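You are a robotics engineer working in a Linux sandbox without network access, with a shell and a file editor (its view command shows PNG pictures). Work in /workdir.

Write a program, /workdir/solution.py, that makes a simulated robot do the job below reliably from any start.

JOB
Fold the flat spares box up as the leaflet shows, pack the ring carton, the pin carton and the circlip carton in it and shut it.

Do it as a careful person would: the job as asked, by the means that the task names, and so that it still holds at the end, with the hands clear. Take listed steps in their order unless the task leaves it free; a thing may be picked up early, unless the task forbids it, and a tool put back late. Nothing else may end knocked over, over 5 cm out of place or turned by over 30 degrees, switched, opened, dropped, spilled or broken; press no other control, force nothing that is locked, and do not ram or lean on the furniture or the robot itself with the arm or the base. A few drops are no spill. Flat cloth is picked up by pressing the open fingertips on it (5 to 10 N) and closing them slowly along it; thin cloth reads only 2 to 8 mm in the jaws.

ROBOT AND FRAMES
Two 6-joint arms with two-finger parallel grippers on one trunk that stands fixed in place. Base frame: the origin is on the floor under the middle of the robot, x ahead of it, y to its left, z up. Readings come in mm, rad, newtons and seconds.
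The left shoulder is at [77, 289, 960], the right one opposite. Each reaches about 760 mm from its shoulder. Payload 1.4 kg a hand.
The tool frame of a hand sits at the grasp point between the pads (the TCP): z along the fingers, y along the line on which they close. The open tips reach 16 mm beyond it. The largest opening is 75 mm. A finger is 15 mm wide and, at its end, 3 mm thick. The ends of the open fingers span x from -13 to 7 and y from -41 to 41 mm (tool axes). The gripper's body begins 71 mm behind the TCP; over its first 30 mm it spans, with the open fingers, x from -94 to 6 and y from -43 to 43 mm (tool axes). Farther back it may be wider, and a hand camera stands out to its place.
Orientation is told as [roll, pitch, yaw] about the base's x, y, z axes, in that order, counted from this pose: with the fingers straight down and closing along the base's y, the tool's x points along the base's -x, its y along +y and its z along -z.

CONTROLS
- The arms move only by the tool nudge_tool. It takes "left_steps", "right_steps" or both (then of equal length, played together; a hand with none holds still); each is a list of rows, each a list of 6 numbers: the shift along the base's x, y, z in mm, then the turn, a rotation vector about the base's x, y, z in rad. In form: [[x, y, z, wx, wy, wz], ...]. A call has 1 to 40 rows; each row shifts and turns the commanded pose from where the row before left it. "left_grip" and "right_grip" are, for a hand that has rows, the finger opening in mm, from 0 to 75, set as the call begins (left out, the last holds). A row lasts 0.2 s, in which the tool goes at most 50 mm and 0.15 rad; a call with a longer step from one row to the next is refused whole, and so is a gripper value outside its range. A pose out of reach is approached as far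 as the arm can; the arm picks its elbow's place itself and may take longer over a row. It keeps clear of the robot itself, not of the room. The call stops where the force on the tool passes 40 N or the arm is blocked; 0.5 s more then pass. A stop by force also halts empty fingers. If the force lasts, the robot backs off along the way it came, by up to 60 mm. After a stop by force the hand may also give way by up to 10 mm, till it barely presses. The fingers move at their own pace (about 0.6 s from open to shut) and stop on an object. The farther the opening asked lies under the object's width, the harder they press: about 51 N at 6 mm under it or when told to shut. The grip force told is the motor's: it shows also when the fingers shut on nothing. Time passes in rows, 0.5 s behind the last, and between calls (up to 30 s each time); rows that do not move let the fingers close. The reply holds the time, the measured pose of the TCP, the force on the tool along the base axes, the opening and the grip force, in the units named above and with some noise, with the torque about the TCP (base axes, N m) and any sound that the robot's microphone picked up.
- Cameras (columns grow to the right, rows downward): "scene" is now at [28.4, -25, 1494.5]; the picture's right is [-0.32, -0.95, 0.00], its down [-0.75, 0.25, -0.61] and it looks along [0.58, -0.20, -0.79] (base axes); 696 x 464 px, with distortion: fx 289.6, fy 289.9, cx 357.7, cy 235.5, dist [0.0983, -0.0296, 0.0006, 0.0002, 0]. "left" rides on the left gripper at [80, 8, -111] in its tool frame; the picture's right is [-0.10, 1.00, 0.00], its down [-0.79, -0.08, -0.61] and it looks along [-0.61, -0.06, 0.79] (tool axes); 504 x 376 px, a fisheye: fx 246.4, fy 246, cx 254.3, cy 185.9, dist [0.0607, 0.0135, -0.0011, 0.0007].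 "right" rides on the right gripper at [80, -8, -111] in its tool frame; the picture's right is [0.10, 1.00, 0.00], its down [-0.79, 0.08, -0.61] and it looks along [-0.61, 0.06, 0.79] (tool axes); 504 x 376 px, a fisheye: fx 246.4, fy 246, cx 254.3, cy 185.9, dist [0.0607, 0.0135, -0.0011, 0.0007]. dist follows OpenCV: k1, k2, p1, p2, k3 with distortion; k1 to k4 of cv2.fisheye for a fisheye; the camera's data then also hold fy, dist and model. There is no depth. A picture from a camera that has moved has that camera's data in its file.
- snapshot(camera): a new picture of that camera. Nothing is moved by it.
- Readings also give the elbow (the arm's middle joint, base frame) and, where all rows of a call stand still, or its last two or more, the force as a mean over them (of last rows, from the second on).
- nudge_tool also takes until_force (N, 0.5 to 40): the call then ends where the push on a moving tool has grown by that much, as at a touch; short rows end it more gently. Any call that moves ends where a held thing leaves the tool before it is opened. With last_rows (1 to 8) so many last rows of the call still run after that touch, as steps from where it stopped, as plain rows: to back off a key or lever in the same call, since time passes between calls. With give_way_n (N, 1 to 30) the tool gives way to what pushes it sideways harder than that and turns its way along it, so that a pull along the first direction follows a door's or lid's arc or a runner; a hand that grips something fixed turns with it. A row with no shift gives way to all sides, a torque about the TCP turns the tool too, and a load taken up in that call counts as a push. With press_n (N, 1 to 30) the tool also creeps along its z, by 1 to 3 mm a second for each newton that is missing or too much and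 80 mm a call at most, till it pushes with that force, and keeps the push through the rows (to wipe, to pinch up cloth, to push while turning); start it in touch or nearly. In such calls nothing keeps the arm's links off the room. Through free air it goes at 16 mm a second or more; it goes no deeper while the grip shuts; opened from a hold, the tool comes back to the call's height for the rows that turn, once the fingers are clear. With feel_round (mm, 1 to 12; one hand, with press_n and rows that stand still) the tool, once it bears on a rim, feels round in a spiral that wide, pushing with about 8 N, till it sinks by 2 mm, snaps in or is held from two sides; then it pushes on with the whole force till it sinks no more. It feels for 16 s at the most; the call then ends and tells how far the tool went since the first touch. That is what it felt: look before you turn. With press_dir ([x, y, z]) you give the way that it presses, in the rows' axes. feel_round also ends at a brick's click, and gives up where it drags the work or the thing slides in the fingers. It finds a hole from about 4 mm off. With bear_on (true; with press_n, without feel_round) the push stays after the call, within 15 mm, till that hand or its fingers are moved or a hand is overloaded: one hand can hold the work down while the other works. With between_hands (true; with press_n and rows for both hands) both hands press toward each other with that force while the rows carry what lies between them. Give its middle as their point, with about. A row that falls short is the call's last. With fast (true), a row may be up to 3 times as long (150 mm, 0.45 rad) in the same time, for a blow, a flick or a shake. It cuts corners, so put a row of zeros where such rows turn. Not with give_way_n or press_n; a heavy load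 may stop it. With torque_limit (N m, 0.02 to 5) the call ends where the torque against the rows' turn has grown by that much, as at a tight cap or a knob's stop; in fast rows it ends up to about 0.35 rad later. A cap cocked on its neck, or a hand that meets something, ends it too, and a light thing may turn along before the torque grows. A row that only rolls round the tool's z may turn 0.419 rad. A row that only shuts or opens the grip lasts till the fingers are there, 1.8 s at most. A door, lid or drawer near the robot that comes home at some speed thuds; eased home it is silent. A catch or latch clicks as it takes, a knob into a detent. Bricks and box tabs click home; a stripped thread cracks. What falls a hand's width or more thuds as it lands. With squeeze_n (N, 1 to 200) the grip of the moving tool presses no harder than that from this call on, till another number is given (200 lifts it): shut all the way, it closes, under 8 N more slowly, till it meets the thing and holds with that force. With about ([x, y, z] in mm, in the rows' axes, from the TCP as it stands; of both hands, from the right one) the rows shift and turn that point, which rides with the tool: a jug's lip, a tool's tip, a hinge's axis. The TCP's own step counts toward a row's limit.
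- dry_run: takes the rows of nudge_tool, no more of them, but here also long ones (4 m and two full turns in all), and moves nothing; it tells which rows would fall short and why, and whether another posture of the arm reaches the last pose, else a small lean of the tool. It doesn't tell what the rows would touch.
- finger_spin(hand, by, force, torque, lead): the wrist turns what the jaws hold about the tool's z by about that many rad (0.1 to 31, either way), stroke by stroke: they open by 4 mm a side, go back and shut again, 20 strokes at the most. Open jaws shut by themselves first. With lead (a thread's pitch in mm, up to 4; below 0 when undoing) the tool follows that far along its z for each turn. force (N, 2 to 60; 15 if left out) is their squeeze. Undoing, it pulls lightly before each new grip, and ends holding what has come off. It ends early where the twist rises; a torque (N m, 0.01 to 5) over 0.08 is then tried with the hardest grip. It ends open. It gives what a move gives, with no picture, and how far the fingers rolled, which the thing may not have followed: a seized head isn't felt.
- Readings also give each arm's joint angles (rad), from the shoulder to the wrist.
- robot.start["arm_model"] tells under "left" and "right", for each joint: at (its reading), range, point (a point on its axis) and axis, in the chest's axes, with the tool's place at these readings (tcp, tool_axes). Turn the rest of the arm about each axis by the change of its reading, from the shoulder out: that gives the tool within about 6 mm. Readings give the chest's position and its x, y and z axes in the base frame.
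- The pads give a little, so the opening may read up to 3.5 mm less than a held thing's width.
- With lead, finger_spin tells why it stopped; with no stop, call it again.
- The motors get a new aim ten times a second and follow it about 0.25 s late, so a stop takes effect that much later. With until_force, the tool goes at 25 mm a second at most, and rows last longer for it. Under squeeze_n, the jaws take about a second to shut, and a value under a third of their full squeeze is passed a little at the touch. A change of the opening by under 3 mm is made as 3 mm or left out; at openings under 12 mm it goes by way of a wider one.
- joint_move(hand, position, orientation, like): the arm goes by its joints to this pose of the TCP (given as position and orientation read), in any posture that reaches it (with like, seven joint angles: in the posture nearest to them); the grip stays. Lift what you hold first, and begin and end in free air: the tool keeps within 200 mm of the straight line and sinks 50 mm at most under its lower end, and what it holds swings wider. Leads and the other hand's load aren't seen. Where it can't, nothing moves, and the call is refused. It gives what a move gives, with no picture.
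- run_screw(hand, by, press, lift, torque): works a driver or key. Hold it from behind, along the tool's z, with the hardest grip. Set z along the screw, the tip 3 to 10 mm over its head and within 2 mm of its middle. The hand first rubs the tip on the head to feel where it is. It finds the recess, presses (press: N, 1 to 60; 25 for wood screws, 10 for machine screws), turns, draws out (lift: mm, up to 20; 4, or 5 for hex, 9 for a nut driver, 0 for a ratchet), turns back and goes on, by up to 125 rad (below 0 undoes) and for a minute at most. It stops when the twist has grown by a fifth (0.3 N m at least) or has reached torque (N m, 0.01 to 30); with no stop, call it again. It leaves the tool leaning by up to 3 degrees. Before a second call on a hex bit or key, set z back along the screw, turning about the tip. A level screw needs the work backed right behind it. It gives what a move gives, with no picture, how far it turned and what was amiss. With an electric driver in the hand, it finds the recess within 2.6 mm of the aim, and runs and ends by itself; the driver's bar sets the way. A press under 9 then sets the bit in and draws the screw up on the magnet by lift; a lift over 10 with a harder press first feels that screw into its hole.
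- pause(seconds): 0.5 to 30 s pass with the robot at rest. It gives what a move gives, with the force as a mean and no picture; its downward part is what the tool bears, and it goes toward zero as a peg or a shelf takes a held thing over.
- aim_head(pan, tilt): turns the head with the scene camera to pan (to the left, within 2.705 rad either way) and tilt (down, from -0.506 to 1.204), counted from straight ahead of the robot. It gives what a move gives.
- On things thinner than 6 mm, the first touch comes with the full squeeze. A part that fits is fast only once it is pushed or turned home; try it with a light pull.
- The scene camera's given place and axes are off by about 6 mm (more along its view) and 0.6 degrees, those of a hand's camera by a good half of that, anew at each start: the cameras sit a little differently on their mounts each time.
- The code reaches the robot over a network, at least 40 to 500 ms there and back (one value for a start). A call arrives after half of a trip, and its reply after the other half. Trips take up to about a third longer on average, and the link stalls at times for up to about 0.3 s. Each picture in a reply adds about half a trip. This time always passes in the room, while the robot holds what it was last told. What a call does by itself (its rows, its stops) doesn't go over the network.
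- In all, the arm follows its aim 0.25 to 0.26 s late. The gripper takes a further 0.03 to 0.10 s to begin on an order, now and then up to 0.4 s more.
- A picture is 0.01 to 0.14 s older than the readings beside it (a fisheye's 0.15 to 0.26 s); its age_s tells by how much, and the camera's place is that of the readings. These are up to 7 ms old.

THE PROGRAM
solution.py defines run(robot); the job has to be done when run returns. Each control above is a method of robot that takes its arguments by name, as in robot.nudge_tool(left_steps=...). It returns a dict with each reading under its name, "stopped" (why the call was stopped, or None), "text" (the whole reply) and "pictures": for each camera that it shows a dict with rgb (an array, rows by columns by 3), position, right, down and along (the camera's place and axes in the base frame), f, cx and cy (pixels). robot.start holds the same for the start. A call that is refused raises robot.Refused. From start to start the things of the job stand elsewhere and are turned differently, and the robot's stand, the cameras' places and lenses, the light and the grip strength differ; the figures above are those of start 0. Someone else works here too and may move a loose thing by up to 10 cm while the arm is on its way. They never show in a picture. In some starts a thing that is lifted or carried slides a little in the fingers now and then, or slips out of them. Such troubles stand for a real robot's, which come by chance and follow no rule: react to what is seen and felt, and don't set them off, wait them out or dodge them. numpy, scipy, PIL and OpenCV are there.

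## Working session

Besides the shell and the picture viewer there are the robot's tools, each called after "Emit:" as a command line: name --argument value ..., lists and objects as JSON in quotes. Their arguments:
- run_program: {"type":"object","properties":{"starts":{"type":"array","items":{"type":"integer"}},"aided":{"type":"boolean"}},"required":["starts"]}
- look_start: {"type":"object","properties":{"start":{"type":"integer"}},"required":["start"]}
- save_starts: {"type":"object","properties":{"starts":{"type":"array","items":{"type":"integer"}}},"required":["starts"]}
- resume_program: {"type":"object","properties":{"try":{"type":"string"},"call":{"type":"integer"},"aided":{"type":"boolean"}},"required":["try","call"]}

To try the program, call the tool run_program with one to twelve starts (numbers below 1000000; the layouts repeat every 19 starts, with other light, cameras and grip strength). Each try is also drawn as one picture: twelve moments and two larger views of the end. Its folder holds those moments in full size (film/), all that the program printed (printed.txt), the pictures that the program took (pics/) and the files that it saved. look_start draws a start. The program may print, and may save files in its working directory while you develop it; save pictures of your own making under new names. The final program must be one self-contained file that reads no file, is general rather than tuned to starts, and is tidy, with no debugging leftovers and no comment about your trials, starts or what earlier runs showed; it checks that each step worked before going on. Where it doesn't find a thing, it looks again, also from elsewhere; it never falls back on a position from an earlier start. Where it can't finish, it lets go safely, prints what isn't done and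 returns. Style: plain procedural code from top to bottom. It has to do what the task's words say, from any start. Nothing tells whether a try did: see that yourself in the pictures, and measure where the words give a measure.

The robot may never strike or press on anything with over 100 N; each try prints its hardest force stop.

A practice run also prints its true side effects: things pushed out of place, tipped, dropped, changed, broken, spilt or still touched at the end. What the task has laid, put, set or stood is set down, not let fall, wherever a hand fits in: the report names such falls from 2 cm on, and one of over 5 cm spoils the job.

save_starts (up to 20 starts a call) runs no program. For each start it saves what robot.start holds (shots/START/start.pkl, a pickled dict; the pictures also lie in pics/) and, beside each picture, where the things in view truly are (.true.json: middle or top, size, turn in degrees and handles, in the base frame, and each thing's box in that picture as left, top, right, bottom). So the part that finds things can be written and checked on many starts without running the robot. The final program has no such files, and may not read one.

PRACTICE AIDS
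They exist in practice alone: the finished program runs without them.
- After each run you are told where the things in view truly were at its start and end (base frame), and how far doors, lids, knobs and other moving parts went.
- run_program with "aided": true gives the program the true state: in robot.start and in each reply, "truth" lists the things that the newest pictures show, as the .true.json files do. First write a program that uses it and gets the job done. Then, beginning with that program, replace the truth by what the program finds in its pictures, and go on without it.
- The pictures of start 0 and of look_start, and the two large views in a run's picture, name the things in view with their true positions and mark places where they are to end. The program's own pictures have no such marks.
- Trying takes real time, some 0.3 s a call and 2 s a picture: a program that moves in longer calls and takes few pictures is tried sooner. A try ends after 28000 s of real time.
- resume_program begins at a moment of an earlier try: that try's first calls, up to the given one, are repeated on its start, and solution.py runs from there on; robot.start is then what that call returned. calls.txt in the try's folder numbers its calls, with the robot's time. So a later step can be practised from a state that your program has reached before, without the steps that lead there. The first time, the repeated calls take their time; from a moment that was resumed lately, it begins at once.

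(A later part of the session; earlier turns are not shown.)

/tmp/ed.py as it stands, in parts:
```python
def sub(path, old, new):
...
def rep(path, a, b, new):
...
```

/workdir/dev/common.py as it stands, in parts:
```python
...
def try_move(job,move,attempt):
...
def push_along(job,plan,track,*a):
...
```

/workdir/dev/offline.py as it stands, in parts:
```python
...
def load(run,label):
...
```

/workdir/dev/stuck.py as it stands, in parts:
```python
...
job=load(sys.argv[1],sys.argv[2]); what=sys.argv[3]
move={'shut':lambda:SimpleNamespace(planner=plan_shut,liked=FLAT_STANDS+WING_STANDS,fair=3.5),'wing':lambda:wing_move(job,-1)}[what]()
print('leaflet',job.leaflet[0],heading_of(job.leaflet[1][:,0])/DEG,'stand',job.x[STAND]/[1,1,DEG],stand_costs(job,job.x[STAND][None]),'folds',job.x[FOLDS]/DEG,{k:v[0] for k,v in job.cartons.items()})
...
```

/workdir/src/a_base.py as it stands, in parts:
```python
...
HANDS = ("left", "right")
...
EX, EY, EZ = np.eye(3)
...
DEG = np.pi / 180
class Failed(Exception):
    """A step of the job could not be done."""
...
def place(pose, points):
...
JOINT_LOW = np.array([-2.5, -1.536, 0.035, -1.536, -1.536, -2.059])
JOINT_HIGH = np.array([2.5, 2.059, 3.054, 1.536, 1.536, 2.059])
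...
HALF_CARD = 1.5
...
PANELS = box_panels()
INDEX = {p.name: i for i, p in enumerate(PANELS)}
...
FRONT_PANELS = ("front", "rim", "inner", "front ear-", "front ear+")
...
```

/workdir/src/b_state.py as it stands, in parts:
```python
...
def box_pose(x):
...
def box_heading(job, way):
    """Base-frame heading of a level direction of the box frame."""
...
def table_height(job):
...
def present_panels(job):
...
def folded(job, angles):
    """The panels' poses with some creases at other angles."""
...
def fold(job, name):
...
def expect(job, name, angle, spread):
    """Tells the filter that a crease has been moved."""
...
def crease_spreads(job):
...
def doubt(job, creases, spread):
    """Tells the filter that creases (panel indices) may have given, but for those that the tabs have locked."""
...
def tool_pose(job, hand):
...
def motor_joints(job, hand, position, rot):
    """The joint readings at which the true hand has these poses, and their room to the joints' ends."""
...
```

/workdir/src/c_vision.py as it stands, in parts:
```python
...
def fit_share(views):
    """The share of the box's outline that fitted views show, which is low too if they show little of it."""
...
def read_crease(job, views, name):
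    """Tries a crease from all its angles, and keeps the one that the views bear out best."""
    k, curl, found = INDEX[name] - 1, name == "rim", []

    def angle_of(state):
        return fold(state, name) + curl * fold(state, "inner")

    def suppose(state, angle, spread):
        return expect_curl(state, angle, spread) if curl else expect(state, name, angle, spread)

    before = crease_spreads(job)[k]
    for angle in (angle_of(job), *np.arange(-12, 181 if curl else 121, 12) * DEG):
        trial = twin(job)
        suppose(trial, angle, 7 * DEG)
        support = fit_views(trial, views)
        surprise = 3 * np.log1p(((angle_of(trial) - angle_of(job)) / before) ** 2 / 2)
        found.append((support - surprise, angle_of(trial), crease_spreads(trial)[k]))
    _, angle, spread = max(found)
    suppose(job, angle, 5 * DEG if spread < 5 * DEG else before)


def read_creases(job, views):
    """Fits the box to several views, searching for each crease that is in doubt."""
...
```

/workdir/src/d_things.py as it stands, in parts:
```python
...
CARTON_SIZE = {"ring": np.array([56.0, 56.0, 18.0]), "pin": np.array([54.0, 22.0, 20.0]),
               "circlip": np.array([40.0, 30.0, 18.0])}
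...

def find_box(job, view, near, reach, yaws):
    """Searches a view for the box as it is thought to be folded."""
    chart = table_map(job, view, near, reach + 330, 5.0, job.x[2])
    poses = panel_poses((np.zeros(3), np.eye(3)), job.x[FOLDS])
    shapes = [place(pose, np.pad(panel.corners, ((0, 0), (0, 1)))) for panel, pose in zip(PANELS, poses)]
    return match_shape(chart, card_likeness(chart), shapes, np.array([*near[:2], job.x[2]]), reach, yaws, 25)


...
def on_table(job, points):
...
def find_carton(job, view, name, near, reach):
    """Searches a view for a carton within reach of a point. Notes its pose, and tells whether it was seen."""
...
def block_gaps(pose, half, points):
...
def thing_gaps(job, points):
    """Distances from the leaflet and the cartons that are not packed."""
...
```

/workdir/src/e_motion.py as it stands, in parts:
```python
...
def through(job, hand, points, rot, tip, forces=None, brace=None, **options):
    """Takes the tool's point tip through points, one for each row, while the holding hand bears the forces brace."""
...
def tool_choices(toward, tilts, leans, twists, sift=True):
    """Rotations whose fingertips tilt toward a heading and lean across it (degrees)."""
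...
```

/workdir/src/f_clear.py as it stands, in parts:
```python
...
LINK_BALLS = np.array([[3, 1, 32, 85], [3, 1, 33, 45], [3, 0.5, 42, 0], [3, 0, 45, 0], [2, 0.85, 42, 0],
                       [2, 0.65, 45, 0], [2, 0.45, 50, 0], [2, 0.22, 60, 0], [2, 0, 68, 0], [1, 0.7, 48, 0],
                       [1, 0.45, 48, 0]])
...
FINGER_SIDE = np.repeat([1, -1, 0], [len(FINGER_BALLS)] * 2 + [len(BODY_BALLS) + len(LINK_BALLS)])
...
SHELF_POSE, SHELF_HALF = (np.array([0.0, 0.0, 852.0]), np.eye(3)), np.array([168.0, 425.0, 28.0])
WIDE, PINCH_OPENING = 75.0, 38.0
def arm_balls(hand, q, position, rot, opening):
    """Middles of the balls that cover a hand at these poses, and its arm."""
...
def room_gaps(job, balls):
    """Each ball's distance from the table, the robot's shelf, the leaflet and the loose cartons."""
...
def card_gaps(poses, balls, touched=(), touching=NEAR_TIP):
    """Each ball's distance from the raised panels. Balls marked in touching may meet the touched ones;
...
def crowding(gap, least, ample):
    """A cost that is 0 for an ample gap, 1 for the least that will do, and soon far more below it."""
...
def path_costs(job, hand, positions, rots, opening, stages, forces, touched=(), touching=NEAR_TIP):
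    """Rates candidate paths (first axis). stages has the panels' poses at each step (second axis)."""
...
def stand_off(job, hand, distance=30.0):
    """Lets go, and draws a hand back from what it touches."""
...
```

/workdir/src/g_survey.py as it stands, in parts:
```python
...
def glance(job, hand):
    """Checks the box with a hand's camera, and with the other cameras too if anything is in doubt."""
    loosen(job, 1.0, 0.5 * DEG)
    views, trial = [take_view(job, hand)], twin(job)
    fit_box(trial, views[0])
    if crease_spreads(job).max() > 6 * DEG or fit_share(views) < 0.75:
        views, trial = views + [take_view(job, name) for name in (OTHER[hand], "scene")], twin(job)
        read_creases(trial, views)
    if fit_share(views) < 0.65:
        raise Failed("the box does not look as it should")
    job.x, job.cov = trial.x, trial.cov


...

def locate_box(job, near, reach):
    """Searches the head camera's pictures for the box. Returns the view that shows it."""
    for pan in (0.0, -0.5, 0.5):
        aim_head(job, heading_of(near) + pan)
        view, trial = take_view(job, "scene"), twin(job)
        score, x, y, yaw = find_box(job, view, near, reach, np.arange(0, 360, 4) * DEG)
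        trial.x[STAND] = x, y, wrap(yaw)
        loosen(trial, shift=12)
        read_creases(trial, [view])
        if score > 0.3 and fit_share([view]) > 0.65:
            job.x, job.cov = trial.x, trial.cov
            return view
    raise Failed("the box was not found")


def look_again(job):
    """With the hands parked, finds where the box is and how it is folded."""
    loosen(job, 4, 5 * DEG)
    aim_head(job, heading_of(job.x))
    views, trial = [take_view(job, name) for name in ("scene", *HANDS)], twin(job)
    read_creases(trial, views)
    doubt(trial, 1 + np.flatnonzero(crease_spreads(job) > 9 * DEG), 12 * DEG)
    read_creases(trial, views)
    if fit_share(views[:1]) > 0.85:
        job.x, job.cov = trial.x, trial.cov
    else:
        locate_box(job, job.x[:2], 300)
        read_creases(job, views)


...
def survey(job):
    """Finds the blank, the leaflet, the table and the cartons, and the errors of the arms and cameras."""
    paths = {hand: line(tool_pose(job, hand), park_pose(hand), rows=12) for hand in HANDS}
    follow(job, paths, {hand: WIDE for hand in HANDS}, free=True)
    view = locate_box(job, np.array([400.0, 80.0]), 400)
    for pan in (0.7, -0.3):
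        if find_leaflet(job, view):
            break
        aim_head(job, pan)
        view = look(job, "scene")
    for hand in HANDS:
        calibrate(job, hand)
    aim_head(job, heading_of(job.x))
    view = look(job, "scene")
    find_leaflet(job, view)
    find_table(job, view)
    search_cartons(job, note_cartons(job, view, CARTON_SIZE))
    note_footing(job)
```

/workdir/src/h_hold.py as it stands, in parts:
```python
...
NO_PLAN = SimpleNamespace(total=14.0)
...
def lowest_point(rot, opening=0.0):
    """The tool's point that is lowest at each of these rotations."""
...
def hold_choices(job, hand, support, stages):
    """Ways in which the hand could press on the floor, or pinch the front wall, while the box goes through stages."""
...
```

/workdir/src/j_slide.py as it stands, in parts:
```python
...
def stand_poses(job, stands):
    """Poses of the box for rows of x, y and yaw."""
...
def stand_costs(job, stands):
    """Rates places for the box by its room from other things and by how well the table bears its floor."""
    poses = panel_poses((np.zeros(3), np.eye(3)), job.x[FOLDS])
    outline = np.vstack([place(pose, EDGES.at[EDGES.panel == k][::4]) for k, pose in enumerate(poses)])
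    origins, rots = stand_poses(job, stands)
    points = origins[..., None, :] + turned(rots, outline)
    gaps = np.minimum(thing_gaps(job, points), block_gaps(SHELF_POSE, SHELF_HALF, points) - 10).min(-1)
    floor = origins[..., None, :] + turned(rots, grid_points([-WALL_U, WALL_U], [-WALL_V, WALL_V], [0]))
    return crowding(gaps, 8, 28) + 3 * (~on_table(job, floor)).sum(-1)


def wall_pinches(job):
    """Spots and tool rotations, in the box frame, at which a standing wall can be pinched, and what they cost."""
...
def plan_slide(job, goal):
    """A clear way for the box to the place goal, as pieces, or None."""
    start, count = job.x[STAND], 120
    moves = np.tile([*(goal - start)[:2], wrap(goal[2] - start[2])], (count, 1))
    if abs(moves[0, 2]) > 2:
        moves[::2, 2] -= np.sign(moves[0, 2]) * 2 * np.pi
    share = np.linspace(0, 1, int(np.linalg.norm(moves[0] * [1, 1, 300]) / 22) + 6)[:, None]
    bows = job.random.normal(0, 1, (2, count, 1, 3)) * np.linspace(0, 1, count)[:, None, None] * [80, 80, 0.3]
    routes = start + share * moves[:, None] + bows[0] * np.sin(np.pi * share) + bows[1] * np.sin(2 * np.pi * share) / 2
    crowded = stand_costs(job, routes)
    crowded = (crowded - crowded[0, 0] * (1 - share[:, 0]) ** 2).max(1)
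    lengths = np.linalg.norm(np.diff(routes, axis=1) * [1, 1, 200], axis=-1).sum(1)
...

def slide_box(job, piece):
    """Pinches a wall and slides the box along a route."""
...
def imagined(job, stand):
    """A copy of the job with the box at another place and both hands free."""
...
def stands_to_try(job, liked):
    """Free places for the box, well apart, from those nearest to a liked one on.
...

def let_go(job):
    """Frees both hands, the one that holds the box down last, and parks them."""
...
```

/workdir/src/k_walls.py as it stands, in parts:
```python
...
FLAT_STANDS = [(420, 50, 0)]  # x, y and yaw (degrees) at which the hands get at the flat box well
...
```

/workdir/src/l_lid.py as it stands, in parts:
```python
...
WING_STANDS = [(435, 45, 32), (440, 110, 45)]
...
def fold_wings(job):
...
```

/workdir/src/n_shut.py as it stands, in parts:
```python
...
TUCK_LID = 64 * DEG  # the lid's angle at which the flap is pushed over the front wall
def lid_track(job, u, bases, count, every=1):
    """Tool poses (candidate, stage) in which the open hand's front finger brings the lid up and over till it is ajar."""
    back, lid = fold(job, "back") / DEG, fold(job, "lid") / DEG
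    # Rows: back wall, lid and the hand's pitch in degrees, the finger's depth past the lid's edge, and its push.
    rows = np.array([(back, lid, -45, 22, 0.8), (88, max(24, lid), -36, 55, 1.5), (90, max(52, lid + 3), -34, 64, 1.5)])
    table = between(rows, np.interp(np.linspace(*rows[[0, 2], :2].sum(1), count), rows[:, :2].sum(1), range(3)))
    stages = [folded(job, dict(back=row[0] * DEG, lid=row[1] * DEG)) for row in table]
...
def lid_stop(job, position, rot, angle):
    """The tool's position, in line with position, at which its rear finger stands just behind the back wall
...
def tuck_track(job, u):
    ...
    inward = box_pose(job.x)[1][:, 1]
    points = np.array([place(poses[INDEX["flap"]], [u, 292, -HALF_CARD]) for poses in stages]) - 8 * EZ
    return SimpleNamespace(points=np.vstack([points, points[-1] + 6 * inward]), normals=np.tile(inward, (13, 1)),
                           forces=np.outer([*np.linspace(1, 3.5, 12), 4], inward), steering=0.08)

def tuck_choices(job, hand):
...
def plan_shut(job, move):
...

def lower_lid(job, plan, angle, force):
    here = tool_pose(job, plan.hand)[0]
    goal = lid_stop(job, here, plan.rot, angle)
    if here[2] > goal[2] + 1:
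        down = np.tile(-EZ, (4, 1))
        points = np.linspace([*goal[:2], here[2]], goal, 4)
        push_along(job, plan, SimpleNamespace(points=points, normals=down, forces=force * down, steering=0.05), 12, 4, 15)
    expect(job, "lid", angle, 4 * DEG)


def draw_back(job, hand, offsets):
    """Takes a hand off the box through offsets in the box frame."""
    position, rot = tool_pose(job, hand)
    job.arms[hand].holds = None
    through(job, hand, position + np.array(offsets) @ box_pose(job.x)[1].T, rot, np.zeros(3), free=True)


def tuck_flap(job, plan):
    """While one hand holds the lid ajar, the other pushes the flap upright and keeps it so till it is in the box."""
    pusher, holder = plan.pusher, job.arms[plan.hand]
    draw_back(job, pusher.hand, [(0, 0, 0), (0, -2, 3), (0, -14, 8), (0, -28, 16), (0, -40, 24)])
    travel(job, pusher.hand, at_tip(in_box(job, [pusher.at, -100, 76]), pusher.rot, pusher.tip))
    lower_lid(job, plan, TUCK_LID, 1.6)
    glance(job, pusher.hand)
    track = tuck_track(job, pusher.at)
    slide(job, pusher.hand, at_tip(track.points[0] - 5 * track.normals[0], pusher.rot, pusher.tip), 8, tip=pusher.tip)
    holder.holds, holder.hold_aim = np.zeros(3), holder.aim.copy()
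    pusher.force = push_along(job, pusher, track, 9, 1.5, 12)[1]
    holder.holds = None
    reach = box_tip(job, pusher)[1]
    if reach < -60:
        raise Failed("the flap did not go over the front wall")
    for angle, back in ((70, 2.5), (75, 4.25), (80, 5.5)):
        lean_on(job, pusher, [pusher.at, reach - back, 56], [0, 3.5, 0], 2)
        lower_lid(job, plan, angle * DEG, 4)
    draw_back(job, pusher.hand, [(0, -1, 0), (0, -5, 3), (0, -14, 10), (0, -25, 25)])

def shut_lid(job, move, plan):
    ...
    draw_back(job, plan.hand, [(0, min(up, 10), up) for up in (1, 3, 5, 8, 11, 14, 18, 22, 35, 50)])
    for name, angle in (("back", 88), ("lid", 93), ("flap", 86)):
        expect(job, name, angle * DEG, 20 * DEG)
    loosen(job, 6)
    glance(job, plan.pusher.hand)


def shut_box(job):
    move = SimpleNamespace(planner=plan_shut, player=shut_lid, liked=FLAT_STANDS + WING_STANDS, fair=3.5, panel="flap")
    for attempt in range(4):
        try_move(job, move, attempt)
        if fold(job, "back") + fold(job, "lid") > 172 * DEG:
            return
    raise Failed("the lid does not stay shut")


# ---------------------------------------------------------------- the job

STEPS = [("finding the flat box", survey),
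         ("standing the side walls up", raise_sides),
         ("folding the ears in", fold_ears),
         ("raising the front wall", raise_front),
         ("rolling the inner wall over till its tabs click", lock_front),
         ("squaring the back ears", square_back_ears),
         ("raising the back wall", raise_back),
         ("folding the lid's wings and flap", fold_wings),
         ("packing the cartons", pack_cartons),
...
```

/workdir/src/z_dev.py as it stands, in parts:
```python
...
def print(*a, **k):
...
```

```bash
cd /workdir && cat > /tmp/e1.py <<'EOF'
exec(open('/workdir/dev/ed.py').read())
P='/workdir/src/n_shut.py'
sub(P,'''    # Rows: back wall, lid and the hand's pitch in degrees, the finger's depth past the lid's edge, and its push.
    rows = np.array([(back, lid, -45, 22, 0.8), (88, max(24, lid), -36, 55, 1.5), (90, max(52, lid + 3), -34, 64, 1.5)])
''','''    edge = place(present_panels(job)[INDEX["lid"]], [0, 252.6, 0])[2] - table_height(job)
    pitch = np.interp(edge, [60, 76], [-22, -36])
    # Rows: back wall, lid and the hand's pitch in degrees, the finger's depth past the lid's edge, and its push.
    rows = np.array([(back, lid, pitch, 22, 0.8), (88, max(24, lid), -36, 55, 1.5), (90, max(52, lid + 3), -34, 70, 1.5)])
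''')
sub(P,'''    points = np.array([place(poses[INDEX["flap"]], [u, 292, -HALF_CARD]) for poses in stages]) - 8 * EZ
''','''    points = np.array([place(poses[INDEX["flap"]], [u, 292, -HALF_CARD]) for poses in stages]) - 8 * EZ
    points[:, 2] = np.maximum(points[:, 2], job.x[2] + 55)
''')
rep(P,'def lower_lid(','def tuck_flap(','''def lower_lid(job, plan, angle, force):
    """Presses the lid down to an angle. Returns the force that it last took."""
    here, down = tool_pose(job, plan.hand)[0], np.tile(-EZ, (4, 1))
    goal = lid_stop(job, here, plan.rot, angle)
    track = SimpleNamespace(points=np.linspace([*goal[:2], here[2]], goal, 4), normals=down, forces=force * down, steering=0.05)
    expect(job, "lid", angle, 4 * DEG)
    return push_along(job, plan, track, 12, 4, 15)[1] if here[2] > goal[2] + 1 else force * down[0]


def set_lid_ajar(job, plan):
    """Holds the lid so high that the upright flap clears the front wall, and corrects it by eye."""
    force = lower_lid(job, plan, TUCK_LID, 1.6)
    for _ in range(4):
        glance(job, plan.pusher.hand)
        miss = fold(job, "back") + fold(job, "lid") - np.pi / 2 - TUCK_LID
        if abs(miss) < 2.5 * DEG:
            return
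        goal = tool_pose(job, plan.hand)[0] + np.clip(70 * miss, -8, 14) * EZ
        through(job, plan.hand, [goal] * 2, plan.rot, plan.tip, [force] * 2, rest=1)
        expect(job, "lid", fold(job, "lid") - miss, 5 * DEG)
    glance(job, plan.pusher.hand)


def draw_back(job, hand, offsets):
    """Takes a hand off the box through offsets in the box frame, as far as it reaches."""
    position, rot = tool_pose(job, hand)
    job.arms[hand].holds = None
    points = position + np.array(offsets) @ box_pose(job.x)[1].T
    reached = np.cumprod(motor_joints(job, hand, points, np.tile(rot, (len(points), 1, 1)))[1] > 0) > 0
    if reached.any():
        through(job, hand, points[reached], rot, np.zeros(3), free=True)
    if not reached.all():
        stand_off(job, hand, 20)


''')
sub(P,'''    lower_lid(job, plan, TUCK_LID, 1.6)
    glance(job, pusher.hand)
    track = tuck_track''','''    set_lid_ajar(job, plan)
    track = tuck_track''')
rep(P,'    for name, angle in (("back", 88), ("lid", 93)','# ---------------------------------------------------------------- the job','''    for name, angle in (("back", 88), ("lid", 93), ("flap", 86)):
        expect(job, name, angle * DEG, 20 * DEG)


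def is_shut(job):
    """With the hands clear, looks whether the lid lies on the box and hides the cartons."""
    let_go(job)
    doubt(job, PANELS[INDEX["flap"]].line, 20 * DEG)
    view = look_again(job)
    return (fold(job, "back") + fold(job, "lid") > 172 * DEG
            and not any(find_carton(job, view, name, job.x[:3], 90) for name in CARTON_SIZE))


def shut_box(job):
    move = SimpleNamespace(planner=plan_shut, player=shut_lid, liked=FLAT_STANDS + WING_STANDS, fair=1.8, panel="flap")
    for attempt in range(7):
        try_move(job, move, attempt)
        if is_shut(job):
            return
        if attempt % 2 and min(fold(job, "flap") - 43 * DEG, fold(job, "wing-") - 76 * DEG, fold(job, "wing+") - 76 * DEG) < 0:
            fold_wings(job)
    raise Failed("the lid does not stay shut")


''')
P='/workdir/src/g_survey.py'
sub(P,'''    if fit_share(views) < 0.65:
        raise Failed("the box does not look''','''    if fit_share(views) < 0.65 and fit_share(views[2:]) < 0.85:
        raise Failed("the box does not look''')
sub(P,'''def locate_box(job, near, reach):''','''def locate_box(job, near, reach, yaws):''')
sub(P,'''find_box(job, view, near, reach, np.arange(0, 360, 4) * DEG)''','''find_box(job, view, near, reach, yaws)''')
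sub(P,'''view = locate_box(job, np.array([400.0, 80.0]), 400)''','''view = locate_box(job, np.array([400.0, 80.0]), 400, np.arange(0, 360, 4) * DEG)''')
sub(P,'''    """With the hands parked, finds where the box is and how it is folded."""''','''    """With the hands parked, finds where the box is and how it is folded. Returns the head camera's view."""''')
sub(P,'''        locate_box(job, job.x[:2], 300)
        read_creases(job, views)
''','''        locate_box(job, job.x[:2], 200, job.x[5] + np.arange(-60, 61, 4) * DEG)
        read_creases(job, views)
    return views[0]
''')
P='/workdir/src/c_vision.py'
sub(P,'''    before = crease_spreads(job)[k]
    for angle in (angle_of(job), *np.arange(-12, 181 if curl else 121, 12) * DEG):''','''    before = crease_spreads(job)[k]
    for angle in (angle_of(job), *np.arange(-12, {"rim": 181, "back": 97, "lid": 97}.get(name, 121), 12) * DEG):''')
EOF
python3 /tmp/e1.py && cat dev/ed.py && sed -i 's/fair=3.5),.wing/fair=1.8),'"'"'wing/' dev/stuck.py && cat dev/stuck.py | head -3 && cat build.py && cat dev/common.py dev/all.py src/z_dev.py
```

```text
Traceback (most recent call last):
  File "/tmp/e1.py", line 3, in <module>
    sub(P,'''    # Rows: back wall, lid and the hand's pitch in degrees, the finger's depth past the lid's edge, and its push.
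    ~~~^^^^^^^^^^^^^^^^^^^^^^^^^^^^^^^^^^^^^^^^^^^^^^^^^^^^^^^^^^^^^^^^^^^^^^^^^^^^^^^^^^^^^^^^^^^^^^^^^^^^^^^^^^^^^^^^^^^^^^^
  File "<string>", line 2, in sub
FileNotFoundError: [Errno 2] No such file or directory: '/workdir//workdir/src/n_shut.py'
```

```bash
cd /workdir && cat dev/ed.py; sed -i "s#P='/workdir/src#P='src#" /tmp/e1.py && python3 /tmp/e1.py && sed -i 's/FLAT_STANDS+WING_STANDS,fair=3.5/FLAT_STANDS+WING_STANDS,fair=1.8/' dev/stuck.py && cat build.py && cat dev/common.py dev/all.py src/z_dev.py
```

```text
def sub(path, old, new):
    s=open('/workdir/'+path).read()
    assert old in s, (path, old)
    open('/workdir/'+path,'w').write(s.replace(old,new,1))
def rep(path, a, b, new):
    s=open('/workdir/'+path).read(); i=s.index(a); j=s.index(b,i+1) if b else len(s)
    open('/workdir/'+path,'w').write(s[:i]+new+s[j:])
#!/usr/bin/env python3
"""build.py EXPERIMENT [RUN LABEL]: joins src/*.py and a dev script into solution.py"""
import sys,glob,base64,pickle
parts=[f for f in sorted(glob.glob('/workdir/src/[a-y]_*.py'))]
s=''.join(open(f).read() for f in parts)
if sys.argv[1]!='final':
    res='None'
    if len(sys.argv)>2:
        d=sorted(glob.glob('/workdir/runs/'+(sys.argv[2] if '_' in sys.argv[2] else '%03d_*'%int(sys.argv[2]))))[0]
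        b=open(f'{d}/ckpt_{sys.argv[3]}.pkl','rb').read()
        res=repr((sys.argv[4] if len(sys.argv)>4 else '',base64.b64encode(b).decode())); print('resume',d.split('/')[-1],'call',pickle.loads(b)[0])
    s+='\n\nRESUME = '+res+'\n'+open('/workdir/src/z_dev.py').read()+open('/workdir/dev/common.py').read()+'\n\n'+open(f'/workdir/dev/{sys.argv[1]}.py').read()
open('/workdir/solution.py','w').write(s.rstrip()+'\n')
compile(s,'solution.py','exec')
import os,builtins,dis,types
os.makedirs('/tmp/chk',exist_ok=True); os.chdir('/tmp/chk'); g={'__name__':'x'}; code=compile(s,'solution.py','exec'); exec(code,g)
def names(c):
    for i in dis.get_instructions(c):
        if i.opname=='LOAD_GLOBAL' and i.argval not in g and not hasattr(builtins,i.argval): print('UNDEFINED',i.argval,'in',c.co_name)
    for k in c.co_consts:
        if isinstance(k,types.CodeType): names(k)
names(code)
def tipbox(job,h,T=TIP): return local(box_pose(job.x),tip_place(job,h,T))
def tr(name): return DEV.truth.get(TRUE_NAMES[SHORT.index(name)],{}).get('now',np.nan)
def tb():
    b=DEV.truth.get('flat spares box'); return b['centre']+[b['yaw'],b['tilt']] if b else [0]*5
def cheat(job):
    for n,k in zip(TRUE_NAMES,PANELS[1:]):
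        t=DEV.truth.get(n,{}).get('now')
        if t is not None: expect(job,k.name,t*DEG,1*DEG)
def trs(job=None):
    s=''
    for i,k in enumerate(SHORT):
        t=tr(k); e=job.x[FOLDS][i]/DEG if job else t
        if abs(t-DEV.shown.get(k,0))>2.5 or abs(t-e)>6: s+=' %s %.0f'%(k,t)+('/%.0f'%e if abs(t-e)>2.5 else '')+('MISS' if abs(t-e)>12 else ''); DEV.shown[k]=t
    return s+(' TILT %.0f'%tb()[4] if tb()[4]>1 else '')
DEV.shown={}; DEV.cheat=True; DEV.extra=True; DEV.verbose=False
def snap(job,*names):
    for n in names: take_picture(job,n)
def note(job,hand,tag=''):
    b=tb(); print('%4d %s %s box %.0f %.0f y%.0f (%+.0f %+.0f %+.0f)'%(DEV.calls,hand[0],tag,b[0],b[1],b[3],job.x[0]-b[0],job.x[1]-b[1],wrap(job.x[5]-b[3]*DEG)/DEG)+trs(job))
_glance=glance; _look_again=look_again; _read=read_creases; _fit_share=fit_share
def fit_share(views):
    DEV.share=' '.join('%d/%d'%(v.fit.shown,v.fit.sought) for v in views); return _fit_share(views)
def glance(job,hand):
    try: _glance(job,hand)
    finally: note(job,hand,DEV.share)
def look_again(job):
    try: _look_again(job)
    finally: note(job,'A',DEV.share)
_find_plan=find_plan
def find_plan(job,move):
    t=time.process_time(); name=move.planner.__name__[5:]+' '+getattr(move,'panel',getattr(move,'name',''))
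    try: p=_find_plan(job,move)
    finally: t=time.process_time()-t
    B=box_pose(job.x)[1]
    print('%4d >> %s: %s %.1f/%.1f at %s z %s hold %s %s var %.1f %.0fs'%(DEV.calls,name,p.hand[0],getattr(p,'cost',0),p.total,np.round(getattr(p,'at',getattr(p,'slot',0))),(B.T@p.rot[:,2]*100).round(),getattr(p,'spot',[0,0])[:2],(B.T@getattr(p,'hold_rot',B)[:,2]*100).round(),job.variety,t))
    return p
_slide_box=slide_box
def slide_box(job,piece):
    print('%4d >> slide %s at %s from %s to %s'%(DEV.calls,piece.hand[0],piece.spot,(piece.route[0]/[1,1,DEG]).round(),(piece.route[-1]/[1,1,DEG]).round())); _slide_box(job,piece)
_try_move=try_move
def try_move(job,move,attempt):
    ckpt(job,'%d'%DEV.calls,DEV.step,True); _try_move(job,move,attempt)
def _failed(self,*a):
    Exception.__init__(self,*a); print('%4d !! %s'%(DEV.calls,a[0]),trs())
Failed.__init__=_failed
_lean_on=lean_on
def lean_on(job,plan,point,force,rows=5):
    _lean_on(job,plan,point,force,rows)
    if DEV.verbose: print('       lean',np.array(point,float),force,'at',box_tip(job,plan),trs())
_push_along=push_along
def push_along(job,plan,track,*a):
    r=_push_along(job,plan,track,*a); print('       pushed %.0f%% %.1f N'%(100*r[0]/(len(track.points)-1),np.linalg.norm(r[1])),trs()); return r
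DEV_STEPS=[(f.__name__,f) for _,f in STEPS]

def DEVSHOW(job,move,plan,tag):
    arm=job.arms[plan.hand]; way=PANELS[INDEX[move.crease]].way; i,o=pry_tips(job,move,plan.rot,arm.opening); i,o=tipbox(job,plan.hand,i),tipbox(job,plan.hand,o)
    _print('%s%s[w%.1f g%.0f z%.0f I%.0f,%.1f O%.0f,%.1f t%.0f]'%('\n      ' if tag=='press' else '',tag,arm.opening,job.reply[plan.hand+'_grip_force'],job.reply[plan.hand+'_wrist_force'][2],way@i,i[2],way@o,o[2],tr(SHORT[INDEX[move.crease]-1])),end=' ',file=_out,flush=True)

# ---------------------------------------------------------------- DEV HARNESS
import pickle, copy, base64, time, traceback
np.set_printoptions(precision=1, suppress=True, linewidth=200)
DEV = SimpleNamespace(calls=0, log=[], truth={}, views=[], moved=True, step='')


_out = open('out.txt', 'w')
_print = print


def print(*a, **k):
    _print(*a, file=_out, flush=True)


class Proxy:
    def __init__(self, robot):
        self._r = robot
        self.start = robot.start
        self.Refused = robot.Refused

    def __getattr__(self, name):
        f = getattr(self._r, name)

        def call(**kw):
            DEV.calls += 1
            r = f(**kw)
            if name == 'snapshot' and DEV.moved:
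                DEV.truth = {}
            DEV.moved = name != 'snapshot'
            for t in r.get('truth', []) or []:
                DEV.truth[t['name'].replace('flat spares box ', '')] = t
            DEV.log.append((DEV.calls, name, kw, {k: v for k, v in r.items() if k != 'pictures'}))
            if name != 'snapshot':
                extra = [l for l in r['text'].split('\n') if not l.startswith(('clock', 'left_', 'right_', 'chest', 'head pan', 'left joints', 'right joints', 'stops so far'))]
                if extra:
                    print('   [%d]' % DEV.calls, ' | '.join(extra)[:260])
            return r
        return call


TRUE_NAMES = ['left side', 'left front ear', 'left back ear', 'right side', 'right front ear', 'right back ear', 'front wall', 'wall top', 'inner wall', 'back wall', 'lid', 'lid flap', 'left lid wing', 'right lid wing']
SHORT = ['s-', 'fe-', 'be-', 's+', 'fe+', 'be+', 'fr', 'rim', 'in', 'bk', 'lid', 'flp', 'w-', 'w+']


def frozen(job):
    return {k: copy.deepcopy(v) for k, v in vars(job).items() if k not in ('robot', 'reply')}


_new_view = new_view


def new_view(job, name, picture):
    ok, buf = cv2.imencode('.png', picture['rgb'])
    DEV.views.append((DEV.calls, name, {k: v for k, v in picture.items() if k != 'rgb'}, buf, frozen(job), dict(DEV.truth)))
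    return _new_view(job, name, picture)


def ckpt(job, label, step=None, quiet=False):
    pickle.dump((DEV.calls, frozen(job), step or label), open('ckpt_%s.pkl' % label, 'wb'))
    if not quiet: print('--- %s at call %d, clock %.0f' % (label, DEV.calls, job.reply.get('clock', 0)))


def dev_job(robot):
    robot = Proxy(robot)
    if RESUME is None:
        return new_job(robot), None
    label, blob = RESUME
    DEV.calls, state, step = pickle.loads(base64.b64decode(blob))
    label = label or step
    state.setdefault('tried', [])
    state.setdefault('footing', cv2.convexHull(np.array([[200,-190],[400,-180],[630,0],[630,400],[250,150]],np.float32)))
    return SimpleNamespace(robot=robot, reply=robot.start, **state), label


def run(robot):
    job, label = dev_job(robot)
    try:
        for name, step in DEV_STEPS:
            if label is not None and name != label:
                continue
            label = None
            ckpt(job, name)
            DEV.step = name
            step(job)
        ckpt(job, 'end')
        let_go(job)
    except Exception:
        print(''.join(l for l in traceback.format_exc(limit=-4).splitlines(True) if l.startswith('  File') or not l.startswith(' ')))
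        ckpt(job, 'fail')
    finally:
        pickle.dump((DEV.log, DEV.views), open('log.pkl', 'wb'))
```

```bash
cd /workdir && sed -i 's/    try: _look_again(job)/    try: return _look_again(job)/' dev/common.py && ./build.py all && (python3 dev/stuck.py 090_start48 shut_box shut 14 > /tmp/a.txt & python3 dev/stuck.py 090_start56 shut_box shut 14 > /tmp/b.txt; wait; cat /tmp/a.txt /tmp/b.txt)
```

```text
leaflet [524.1 178.1 743.7] 0.855589677273209 stand [423.7  64.   83.7] [0.5] folds [ 87.2  88.8  90.2  87.5  87.3  91.5  89.5  76.8 102.5  26.6  14.1  58.   85.9  86.6] {'ring': array([410.6,  15.4, 751.7]), 'pin': array([434.2, 124.1, 752.6]), 'circlip': array([417.2,  81. , 751.6])}
0 [410.  45.   0.] 0.6 0.7 no way
1 [395.   90.    7.5] 0.2 0.7 no way
2 [395.    0.    7.5] 0.0 0.6 no way
3 [380.   45.   -7.5] 0.0 0.8 no way
4 [380.  45.  15.] 0.0 0.7 no way
5 [380.  45.  30.] 0.1 1.0 no way
6 [395.  105.   -7.5] 0.2 1.1 no way
7 [395.  -15.   -7.5] 0.2 0.7 no way
8 [365.  90.   0.] 0.0 0.8 no way
9 [395.  -30.   22.5] 0.1 0.7 no way
10 [380. 105.  30.] 0.2 1.0 no way
11 [365.   0.   0.] 0.0 0.6 no way
12 [365. 105.  15.] 0.0 0.7 no way
13 [395.  150.    7.5] 0.2 1.1 no way
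leaflet [465.8 364.1 745.7] 45.07559412290057 stand [426.2  57.6  28.7] [0.] folds [ 88.2  90.5  93.2  87.1  89.8  91.8  90.6  77.6 101.3  15.1  11.4  52.9  85.6  84.3] {'ring': array([385. ,  38.7, 751. ]), 'pin': array([482.5,  93.1, 752.1]), 'circlip': array([441.3,  70.5, 751. ])}
0 [440.  45.  30.] 0.0 1.9 r
1 [440. 105.  45.] 0.0 14.0 
2 [425.  45.   0.] 0.0 1.2 l
3 [410.  75.  30.] 0.0 14.0 
4 [440.  45.  45.] 0.0 14.0 
5 [410.  15.  30.] 0.0 14.0 
6 [395.   45.    7.5] 0.0 0.9 l
7 [440. 105.  30.] 0.0 9.0 
8 [425.  45.  15.] 0.0 0.7 l
9 [425.  150.   37.5] 0.0 14.0 
10 [470.  105.   37.5] 0.0 4.8 l
11 [395.   60.   -7.5] 0.0 14.0 
12 [455.    0.   37.5] 0.0 5.2 r
13 [440.   90.    7.5] 0.0 1.5 l
```

```bash
cd /workdir && cat > dev/why.py <<'EOF'
exec(open('/workdir/dev/offline.py').read())
job=load('090_start56','shut_box')
_pu=pair_up
def pair_up(job,options,support,stages):
    print('  options',[(o.hand[0],round(o.cost,1)) for o in sorted(options,key=lambda o:o.cost)[:4]],{h:np.sort(hold_choices(job,h,support,stages).costs)[:2] for h in HANDS})
    return _pu(job,options,support,stages)
for st in [(410,75,30),(395,60,-7.5),(440,45,45),(440,105,45),(410,15,30),(425,45,15)]:
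    j=imagined(job,np.array(st)*[1,1,DEG])
    print(st,{h:np.sort(tuck_choices(j,h).costs)[:2] for h in HANDS})
    for u,twist in ((0,90),(0,270)):
        bases=tool_choices(box_heading(j,-EY),[0],np.arange(-30,31,10),[twist]); tr_=lid_track(j,u,bases,7,3)
        stops=[[lid_stop(j,p,r,a) for a in (TUCK_LID,np.pi/2)] for p,r in zip(tr_.points[:,-1],tr_.rots[:,-1])]
        start=tr_.points[:,:1]-35*tr_.rots[:,:1,:,2]-8*tr_.normals[0]
        P,R=np.concatenate([start,tr_.points,stops],1),tr_.rots[:,[0,*range(7),6,6]]
        for h in HANDS:
            q,room=motor_joints(j,h,P,R); b=room.min(1).argmax(); 
            lim=np.minimum(q[b]-JOINT_LOW,JOINT_HIGH-q[b]); k=room[b].argmin()
            g=room_gaps(j,arm_balls(h,q[b],P[b],R[b],WIDE))
            print('    ',twist,h,'room',(room.min(1)*100).round(),'step',k,'joint',lim[k].argmin(),'gap %.0f'%g.min(),np.unravel_index(g.argmin(),g.shape))
    print('  total',plan_shut(j,None).total)
EOF
python3 dev/why.py
```

```text
(410, 75, 30) {'left': array([], dtype=float64), 'right': array([0.1, 0.1])}
     90 left room [57. 72. 59. 51. 37. 20.  2.] step 2 joint 2 gap -14 (np.int64(1), np.int64(57))
     90 right room [-898. -856. -790. -739. -664. -564. -460.] step 0 joint 3 gap -38 (np.int64(0), np.int64(57))
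     270 left room [-102. -106.  -98. -104. -108.  -92.  -72.] step 0 joint 5 gap -32 (np.int64(0), np.int64(55))
     270 right room [-838. -751. -660. -578. -510. -416. -330.] step 0 joint 5 gap -32 (np.int64(0), np.int64(55))
  options [] {'left': array([7.7, 8.1]), 'right': array([0.6, 0.6])}
  total 14.0
(395, 60, -7.5) {'left': array([0.1, 0.2]), 'right': array([0. , 0.1])}
     90 left room [-51. -14.  13.  34.  60.  86.  70.] step 0 joint 4 gap -36 (np.int64(0), np.int64(60))
     90 right room [-1176. -1168. -1143. -1124. -1088. -1033.  -972.] step 0 joint 3 gap -17 (np.int64(1), np.int64(17))
     270 left room [ -87.  -99. -108. -106. -104. -102. -100.] step 9 joint 5 gap -37 (np.int64(0), np.int64(61))
     270 right room [-1181. -1134. -1082. -1030.  -984.  -919.  -857.] step 0 joint 3 gap -10 (np.int64(1), np.int64(41))
  options [] {'left': array([1.4, 1.6]), 'right': array([0.8, 0.8])}
  total 14.0
(440, 45, 45) {'left': array([], dtype=float64), 'right': array([0.1, 0.2])}
     90 left room [ 44.  32.  18.  10.  -1. -13. -22.] step 1 joint 2 gap -11 (np.int64(1), np.int64(57))
     90 right room [-608. -553. -476. -417. -333. -227. -121.] step 0 joint 2 gap -38 (np.int64(0), np.int64(57))
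     270 left room [-95. -71. -40. -15. -19. -25. -23.] step 1 joint 2 gap -34 (np.int64(1), np.int64(54))
     270 right room [-526. -432. -335. -250. -180. -100. -107.] step 8 joint 5 gap -40 (np.int64(0), np.int64(54))
  options [] {'left': array([], dtype=float64), 'right': array([0.8, 0.9])}
  total 14.0
(440, 105, 45) {'left': array([], dtype=float64), 'right': array([0.2, 0.2])}
     90 left room [ 59.  47.  34.  24.  11.  -4. -19.] step 1 joint 2 gap -11 (np.int64(1), np.int64(57))
     90 right room [-806. -748. -666. -603. -512. -397. -280.] step 0 joint 2 gap -38 (np.int64(0), np.int64(57))
     270 left room [-101. -100. -104.  -85.  -64.  -34. -123.] step 0 joint 5 gap -40 (np.int64(0), np.int64(54))
     270 right room [-720. -618. -514. -421. -344. -241. -150.] step 0 joint 5 gap -42 (np.int64(0), np.int64(54))
  options [] {'left': array([36.3, 47.2]), 'right': array([1.2, 1.5])}
  total 14.0
(410, 15, 30) {'left': array([], dtype=float64), 'right': array([0.1, 0.1])}
     90 left room [ 73.  61.  46.  36.  23.   6. -11.] step 5 joint 4 gap -9 (np.int64(1), np.int64(57))
     90 right room [-699. -657. -594. -546. -474. -381. -284.] step 0 joint 3 gap -38 (np.int64(0), np.int64(57))
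     270 left room [-105. -106.  -95.  -76.  -58.  -36.  -81.] step 0 joint 5 gap -27 (np.int64(0), np.int64(54))
     270 right room [-639. -557. -472. -395. -331. -244. -166.] step 0 joint 5 gap -32 (np.int64(0), np.int64(55))
  options [] {'left': array([], dtype=float64), 'right': array([0.6, 0.6])}
  total 14.0
(425, 45, 15) {'left': array([1.8]), 'right': array([0. , 0.1])}
     90 left room [20. 45. 66. 87. 81. 62. 42.] step 0 joint 3 gap 8 (np.int64(0), np.int64(60))
     90 right room [-1002.  -969.  -914.  -873.  -808.  -719.  -625.] step 0 joint 3 gap -5 (np.int64(0), np.int64(57))
     270 left room [-105. -105. -100. -103. -106. -104.  -89.] step 0 joint 5 gap 7 (np.int64(1), np.int64(38))
     270 right room [-960. -883. -802. -727. -664. -577. -496.] step 0 joint 5 gap -7 (np.int64(0), np.int64(61))
  options [('l', np.float64(0.1)), ('l', np.float64(0.3)), ('l', np.float64(0.8))] {'left': array([2.1, 7.4]), 'right': array([0.6, 0.6])}
  total 0.7020916186220907
```

```bash
cd /workdir && cat > dev/why2.py <<'EOF'
exec(open('/workdir/dev/offline.py').read())
job=load('090_start48','shut_box')
_sp=slide_pieces
def slide_pieces(job,route):
    print('route',stand_costs(job,route).round(1))
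    spots, rots = wall_pinches(job)
    held = spots - np.einsum("nij,nj->ni", rots, lowest_point(rots) * [1, 0, 1])
    origins, axes = stand_poses(job, route)
    positions, turns = origins + np.einsum("kij,nj->nki", axes, held), axes @ rots[:, None]
    for hand in HANDS:
        print(hand,np.array([path_costs(job, hand, positions[:, k, None], turns[:, k, None], PINCH_OPENING, [], np.zeros(3)).costs.min(initial=9) for k in range(len(route))]))
    balls = arm_balls("left", np.zeros((len(rots), 6)), positions[:, 0], turns[:, 0], PINCH_OPENING)
    gaps = card_gaps(present_panels(job), balls, FRONT_PANELS, FINGER_SIDE != 0)[:, :-len(LINK_BALLS)].min(1)
    print('gaps',gaps)
    return _sp(job,route)
print(plan_slide(job,np.array([395,0,7.5*DEG])))
print(np.array([stand_costs(job,np.array([[x,y,a*DEG] for a in range(0,91,10)])) for x,y in ((424,64),(400,40),(380,20),(360,0),(340,-20),(360,-40),(400,-40),(400,-80),(440,-80))]))
EOF
python3 dev/why2.py
```

```text
None
[[13.9 20.6 20.6 20.6 20.6 20.6 20.6 17.8  0.9  0.1]
 [ 0.1  0.5  3.1  9.4 10.5  7.6 23.1 27.3 19.8  3.3]
 [ 0.   0.   0.   0.1 14.  30.6 30.6 30.6 30.6 30.6]
 [ 0.   0.   0.  13.  30.6 30.6 30.6 30.6 30.6 30.6]
 [ 0.   0.   4.3 30.6 30.6 30.6 30.6 30.6 30.6 30.6]
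 [ 0.   0.   0.  13.  30.6 30.6 30.6 30.6 30.6 30.6]
 [ 0.1  0.   0.2  0.6  8.8  7.6 23.1 27.3 19.8  3.3]
 [ 0.1  0.   0.   0.   0.2  7.6 23.1 27.3 19.8  3.3]
 [20.6 20.6 15.4 15.  18.  20.5 20.6 20.6 19.   0.8]]
```

View /workdir/runs/090_start48/film.png

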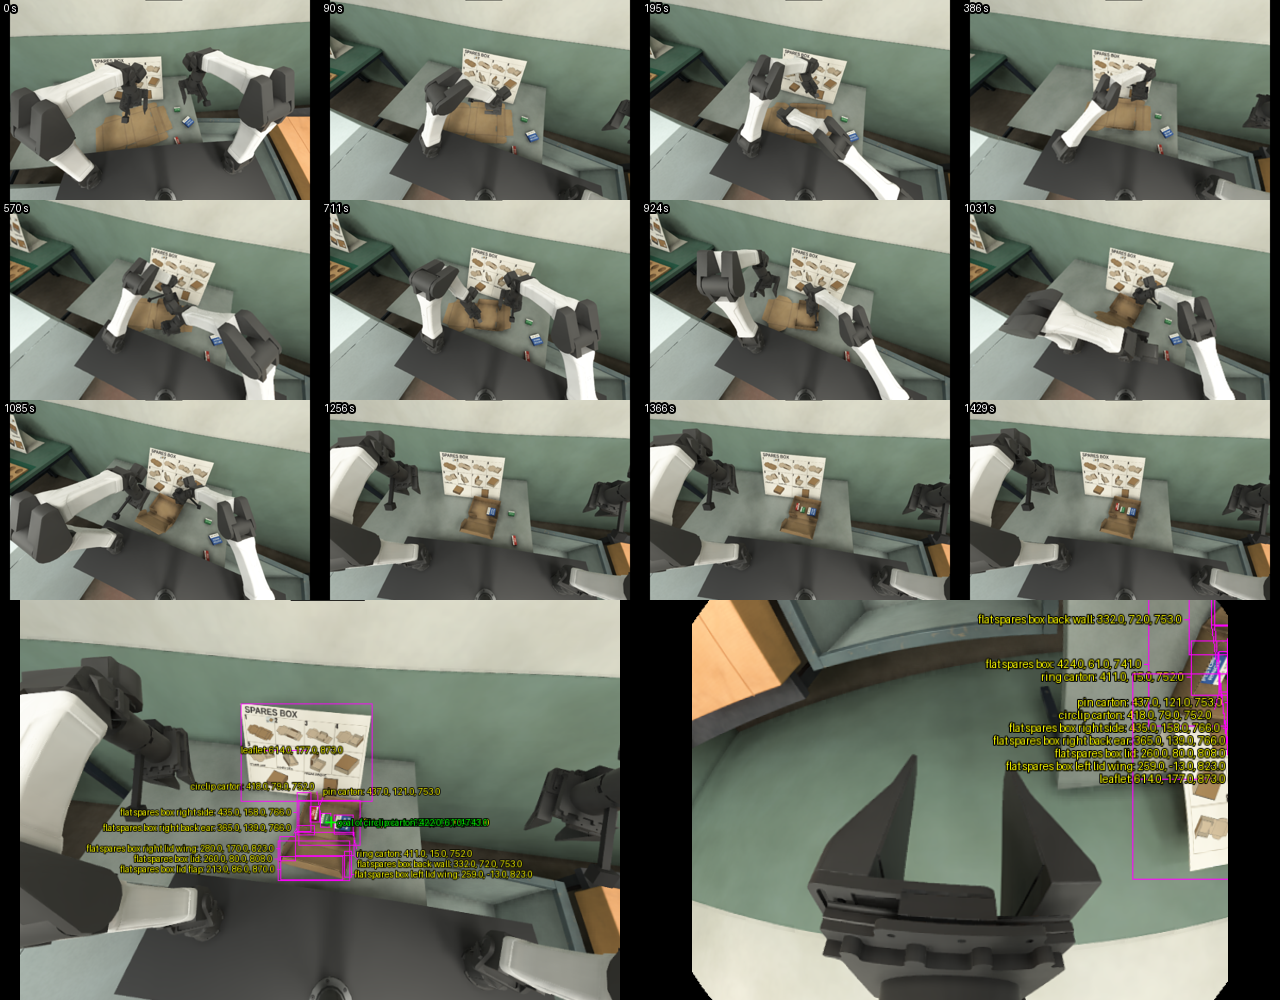

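```bash
cd /workdir && cat > /tmp/e2.py <<'EOF'
exec(open('/workdir/dev/ed.py').read())
P='src/j_slide.py'
sub(P,'''    gaps = np.minimum(thing_gaps(job, points), block_gaps(SHELF_POSE, SHELF_HALF, points) - 10).min(-1)
''','')
sub(P,'''    return crowding(gaps, 8, 28) + 3 * (~on_table(job, floor)).sum(-1)''','''    return (crowding(thing_gaps(job, points).min(-1), 8, 28) + 3 * (~on_table(job, floor)).sum(-1)
            + crowding(block_gaps(SHELF_POSE, SHELF_HALF, points).min(-1), 4, 40))''')
rep(P,'    bows = job.random.normal(0, 1, (2, count','def slide_box(','''    waves, bows = np.sin(np.pi * share * [1, 2, 3]) / [1, 2, 3], np.zeros((3, 3))
    for spread in (1, 0.6, 0.3, 0.15):
        bows = bows + job.random.normal(0, spread, (count, 3, 3)) * np.linspace(0, 1, count)[:, None, None] * [80, 80, 0.3]
        routes = start + share * moves[:, None] + waves @ bows
        crowded = stand_costs(job, routes)
        crowded -= crowded[0, 0] * (1 - share[:, 0]) ** 2
        lengths = np.linalg.norm(np.diff(routes, axis=1) * [1, 1, 200], axis=-1).sum(1)
        ranks = np.argsort(crowded.max(1) + crowded.mean(1) + lengths / 200)
        for k in ranks[:2]:
            pieces = slide_pieces(job, routes[k]) if crowded[k].max() < 2.5 else None
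            if pieces:
                return pieces
        bows, moves = bows[ranks[0]], moves[[ranks[0]] * count]
    return None


''')
rep(P,'def find_plan(','def let_go(','''def slide_for(job, move, total):
    """The pieces of a slide to a place at which a move costs clearly less than total; none if there is no such place."""
    best, pieces = total - 1, []
    for tried, stand in enumerate(stands_to_try(job, move.liked)):
        if best < move.fair - 1 + 0.12 * tried and (pieces or tried > 24):
            break
        total = move.planner(imagined(job, stand), move).total
        way = plan_slide(job, stand) if total < best else None
        if way:
            best, pieces = total, way
    return pieces


def find_plan(job, move):
    """Plans a move. Where the hands cannot do it well, the box is first slid to a better place."""
    plan = move.planner(job, move)
    for _ in range(3):
        pieces = slide_for(job, move, plan.total) if plan.total > move.fair and len(wall_pinches(job)[0]) else []
        if not pieces:
            break
        for piece in pieces:
            slide_box(job, piece)
        plan = move.planner(job, move)
    if plan is NO_PLAN:
        raise Failed("the hands cannot get at the box")
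    return plan


''')
EOF
python3 /tmp/e2.py && ./build.py all && (time python3 dev/stuck.py 090_start48 shut_box shut 8 > /tmp/a.txt & python3 dev/stuck.py 090_start48 474 wing 50 > /tmp/b.txt; wait; cat /tmp/a.txt; grep -v '14.0' /tmp/b.txt)
```

```text
leaflet [524.1 178.1 743.7] 0.855589677273209 stand [423.7  64.   83.7] [0.5] folds [ 87.2  88.8  90.2  87.5  87.3  91.5  89.5  76.8 102.5  26.6  14.1  58.   85.9  86.6] {'ring': array([410.6,  15.4, 751.7]), 'pin': array([434.2, 124.1, 752.6]), 'circlip': array([417.2,  81. , 751.6])}
0 [410.  45.   0.] 0.6 0.7 r
1 [395.   90.    7.5] 0.2 0.7 r
2 [395.    0.    7.5] 0.0 0.6 r
3 [380.   45.   -7.5] 0.0 0.8 r
4 [380.  45.  15.] 0.0 0.7 r
5 [395.  105.   -7.5] 0.2 1.1 r
6 [380.  45.  30.] 0.2 1.0 l
7 [395.  -15.   -7.5] 0.2 0.7 r
leaflet [524.1 178.1 743.7] 0.855589677273209 stand [355.6 149.6  15.4] [0.4] folds [ 86.8  89.9  90.5  87.3  90.   89.7  89.1  78.8 101.3  38.3  17.5  -0.3   0.    0. ] {'ring': array([ 321. , -183. ,  752.7]), 'circlip': array([ 417. , -123. ,  752.7]), 'pin': array([198. , -92. , 752.4])}
17 [425. -75.  30.] 0.8 11.3 
19 [410.  150.   82.5] 0.1 8.6 
32 [410.  210.   82.5] 0.1 9.3 
41 [ 455.  -120.    37.5] 0.7 2.5 no way
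46 [410.   60.   97.5] 0.0 2.5 r
real	0m4.771s
user	0m3.396s
sys	0m0.343s
```

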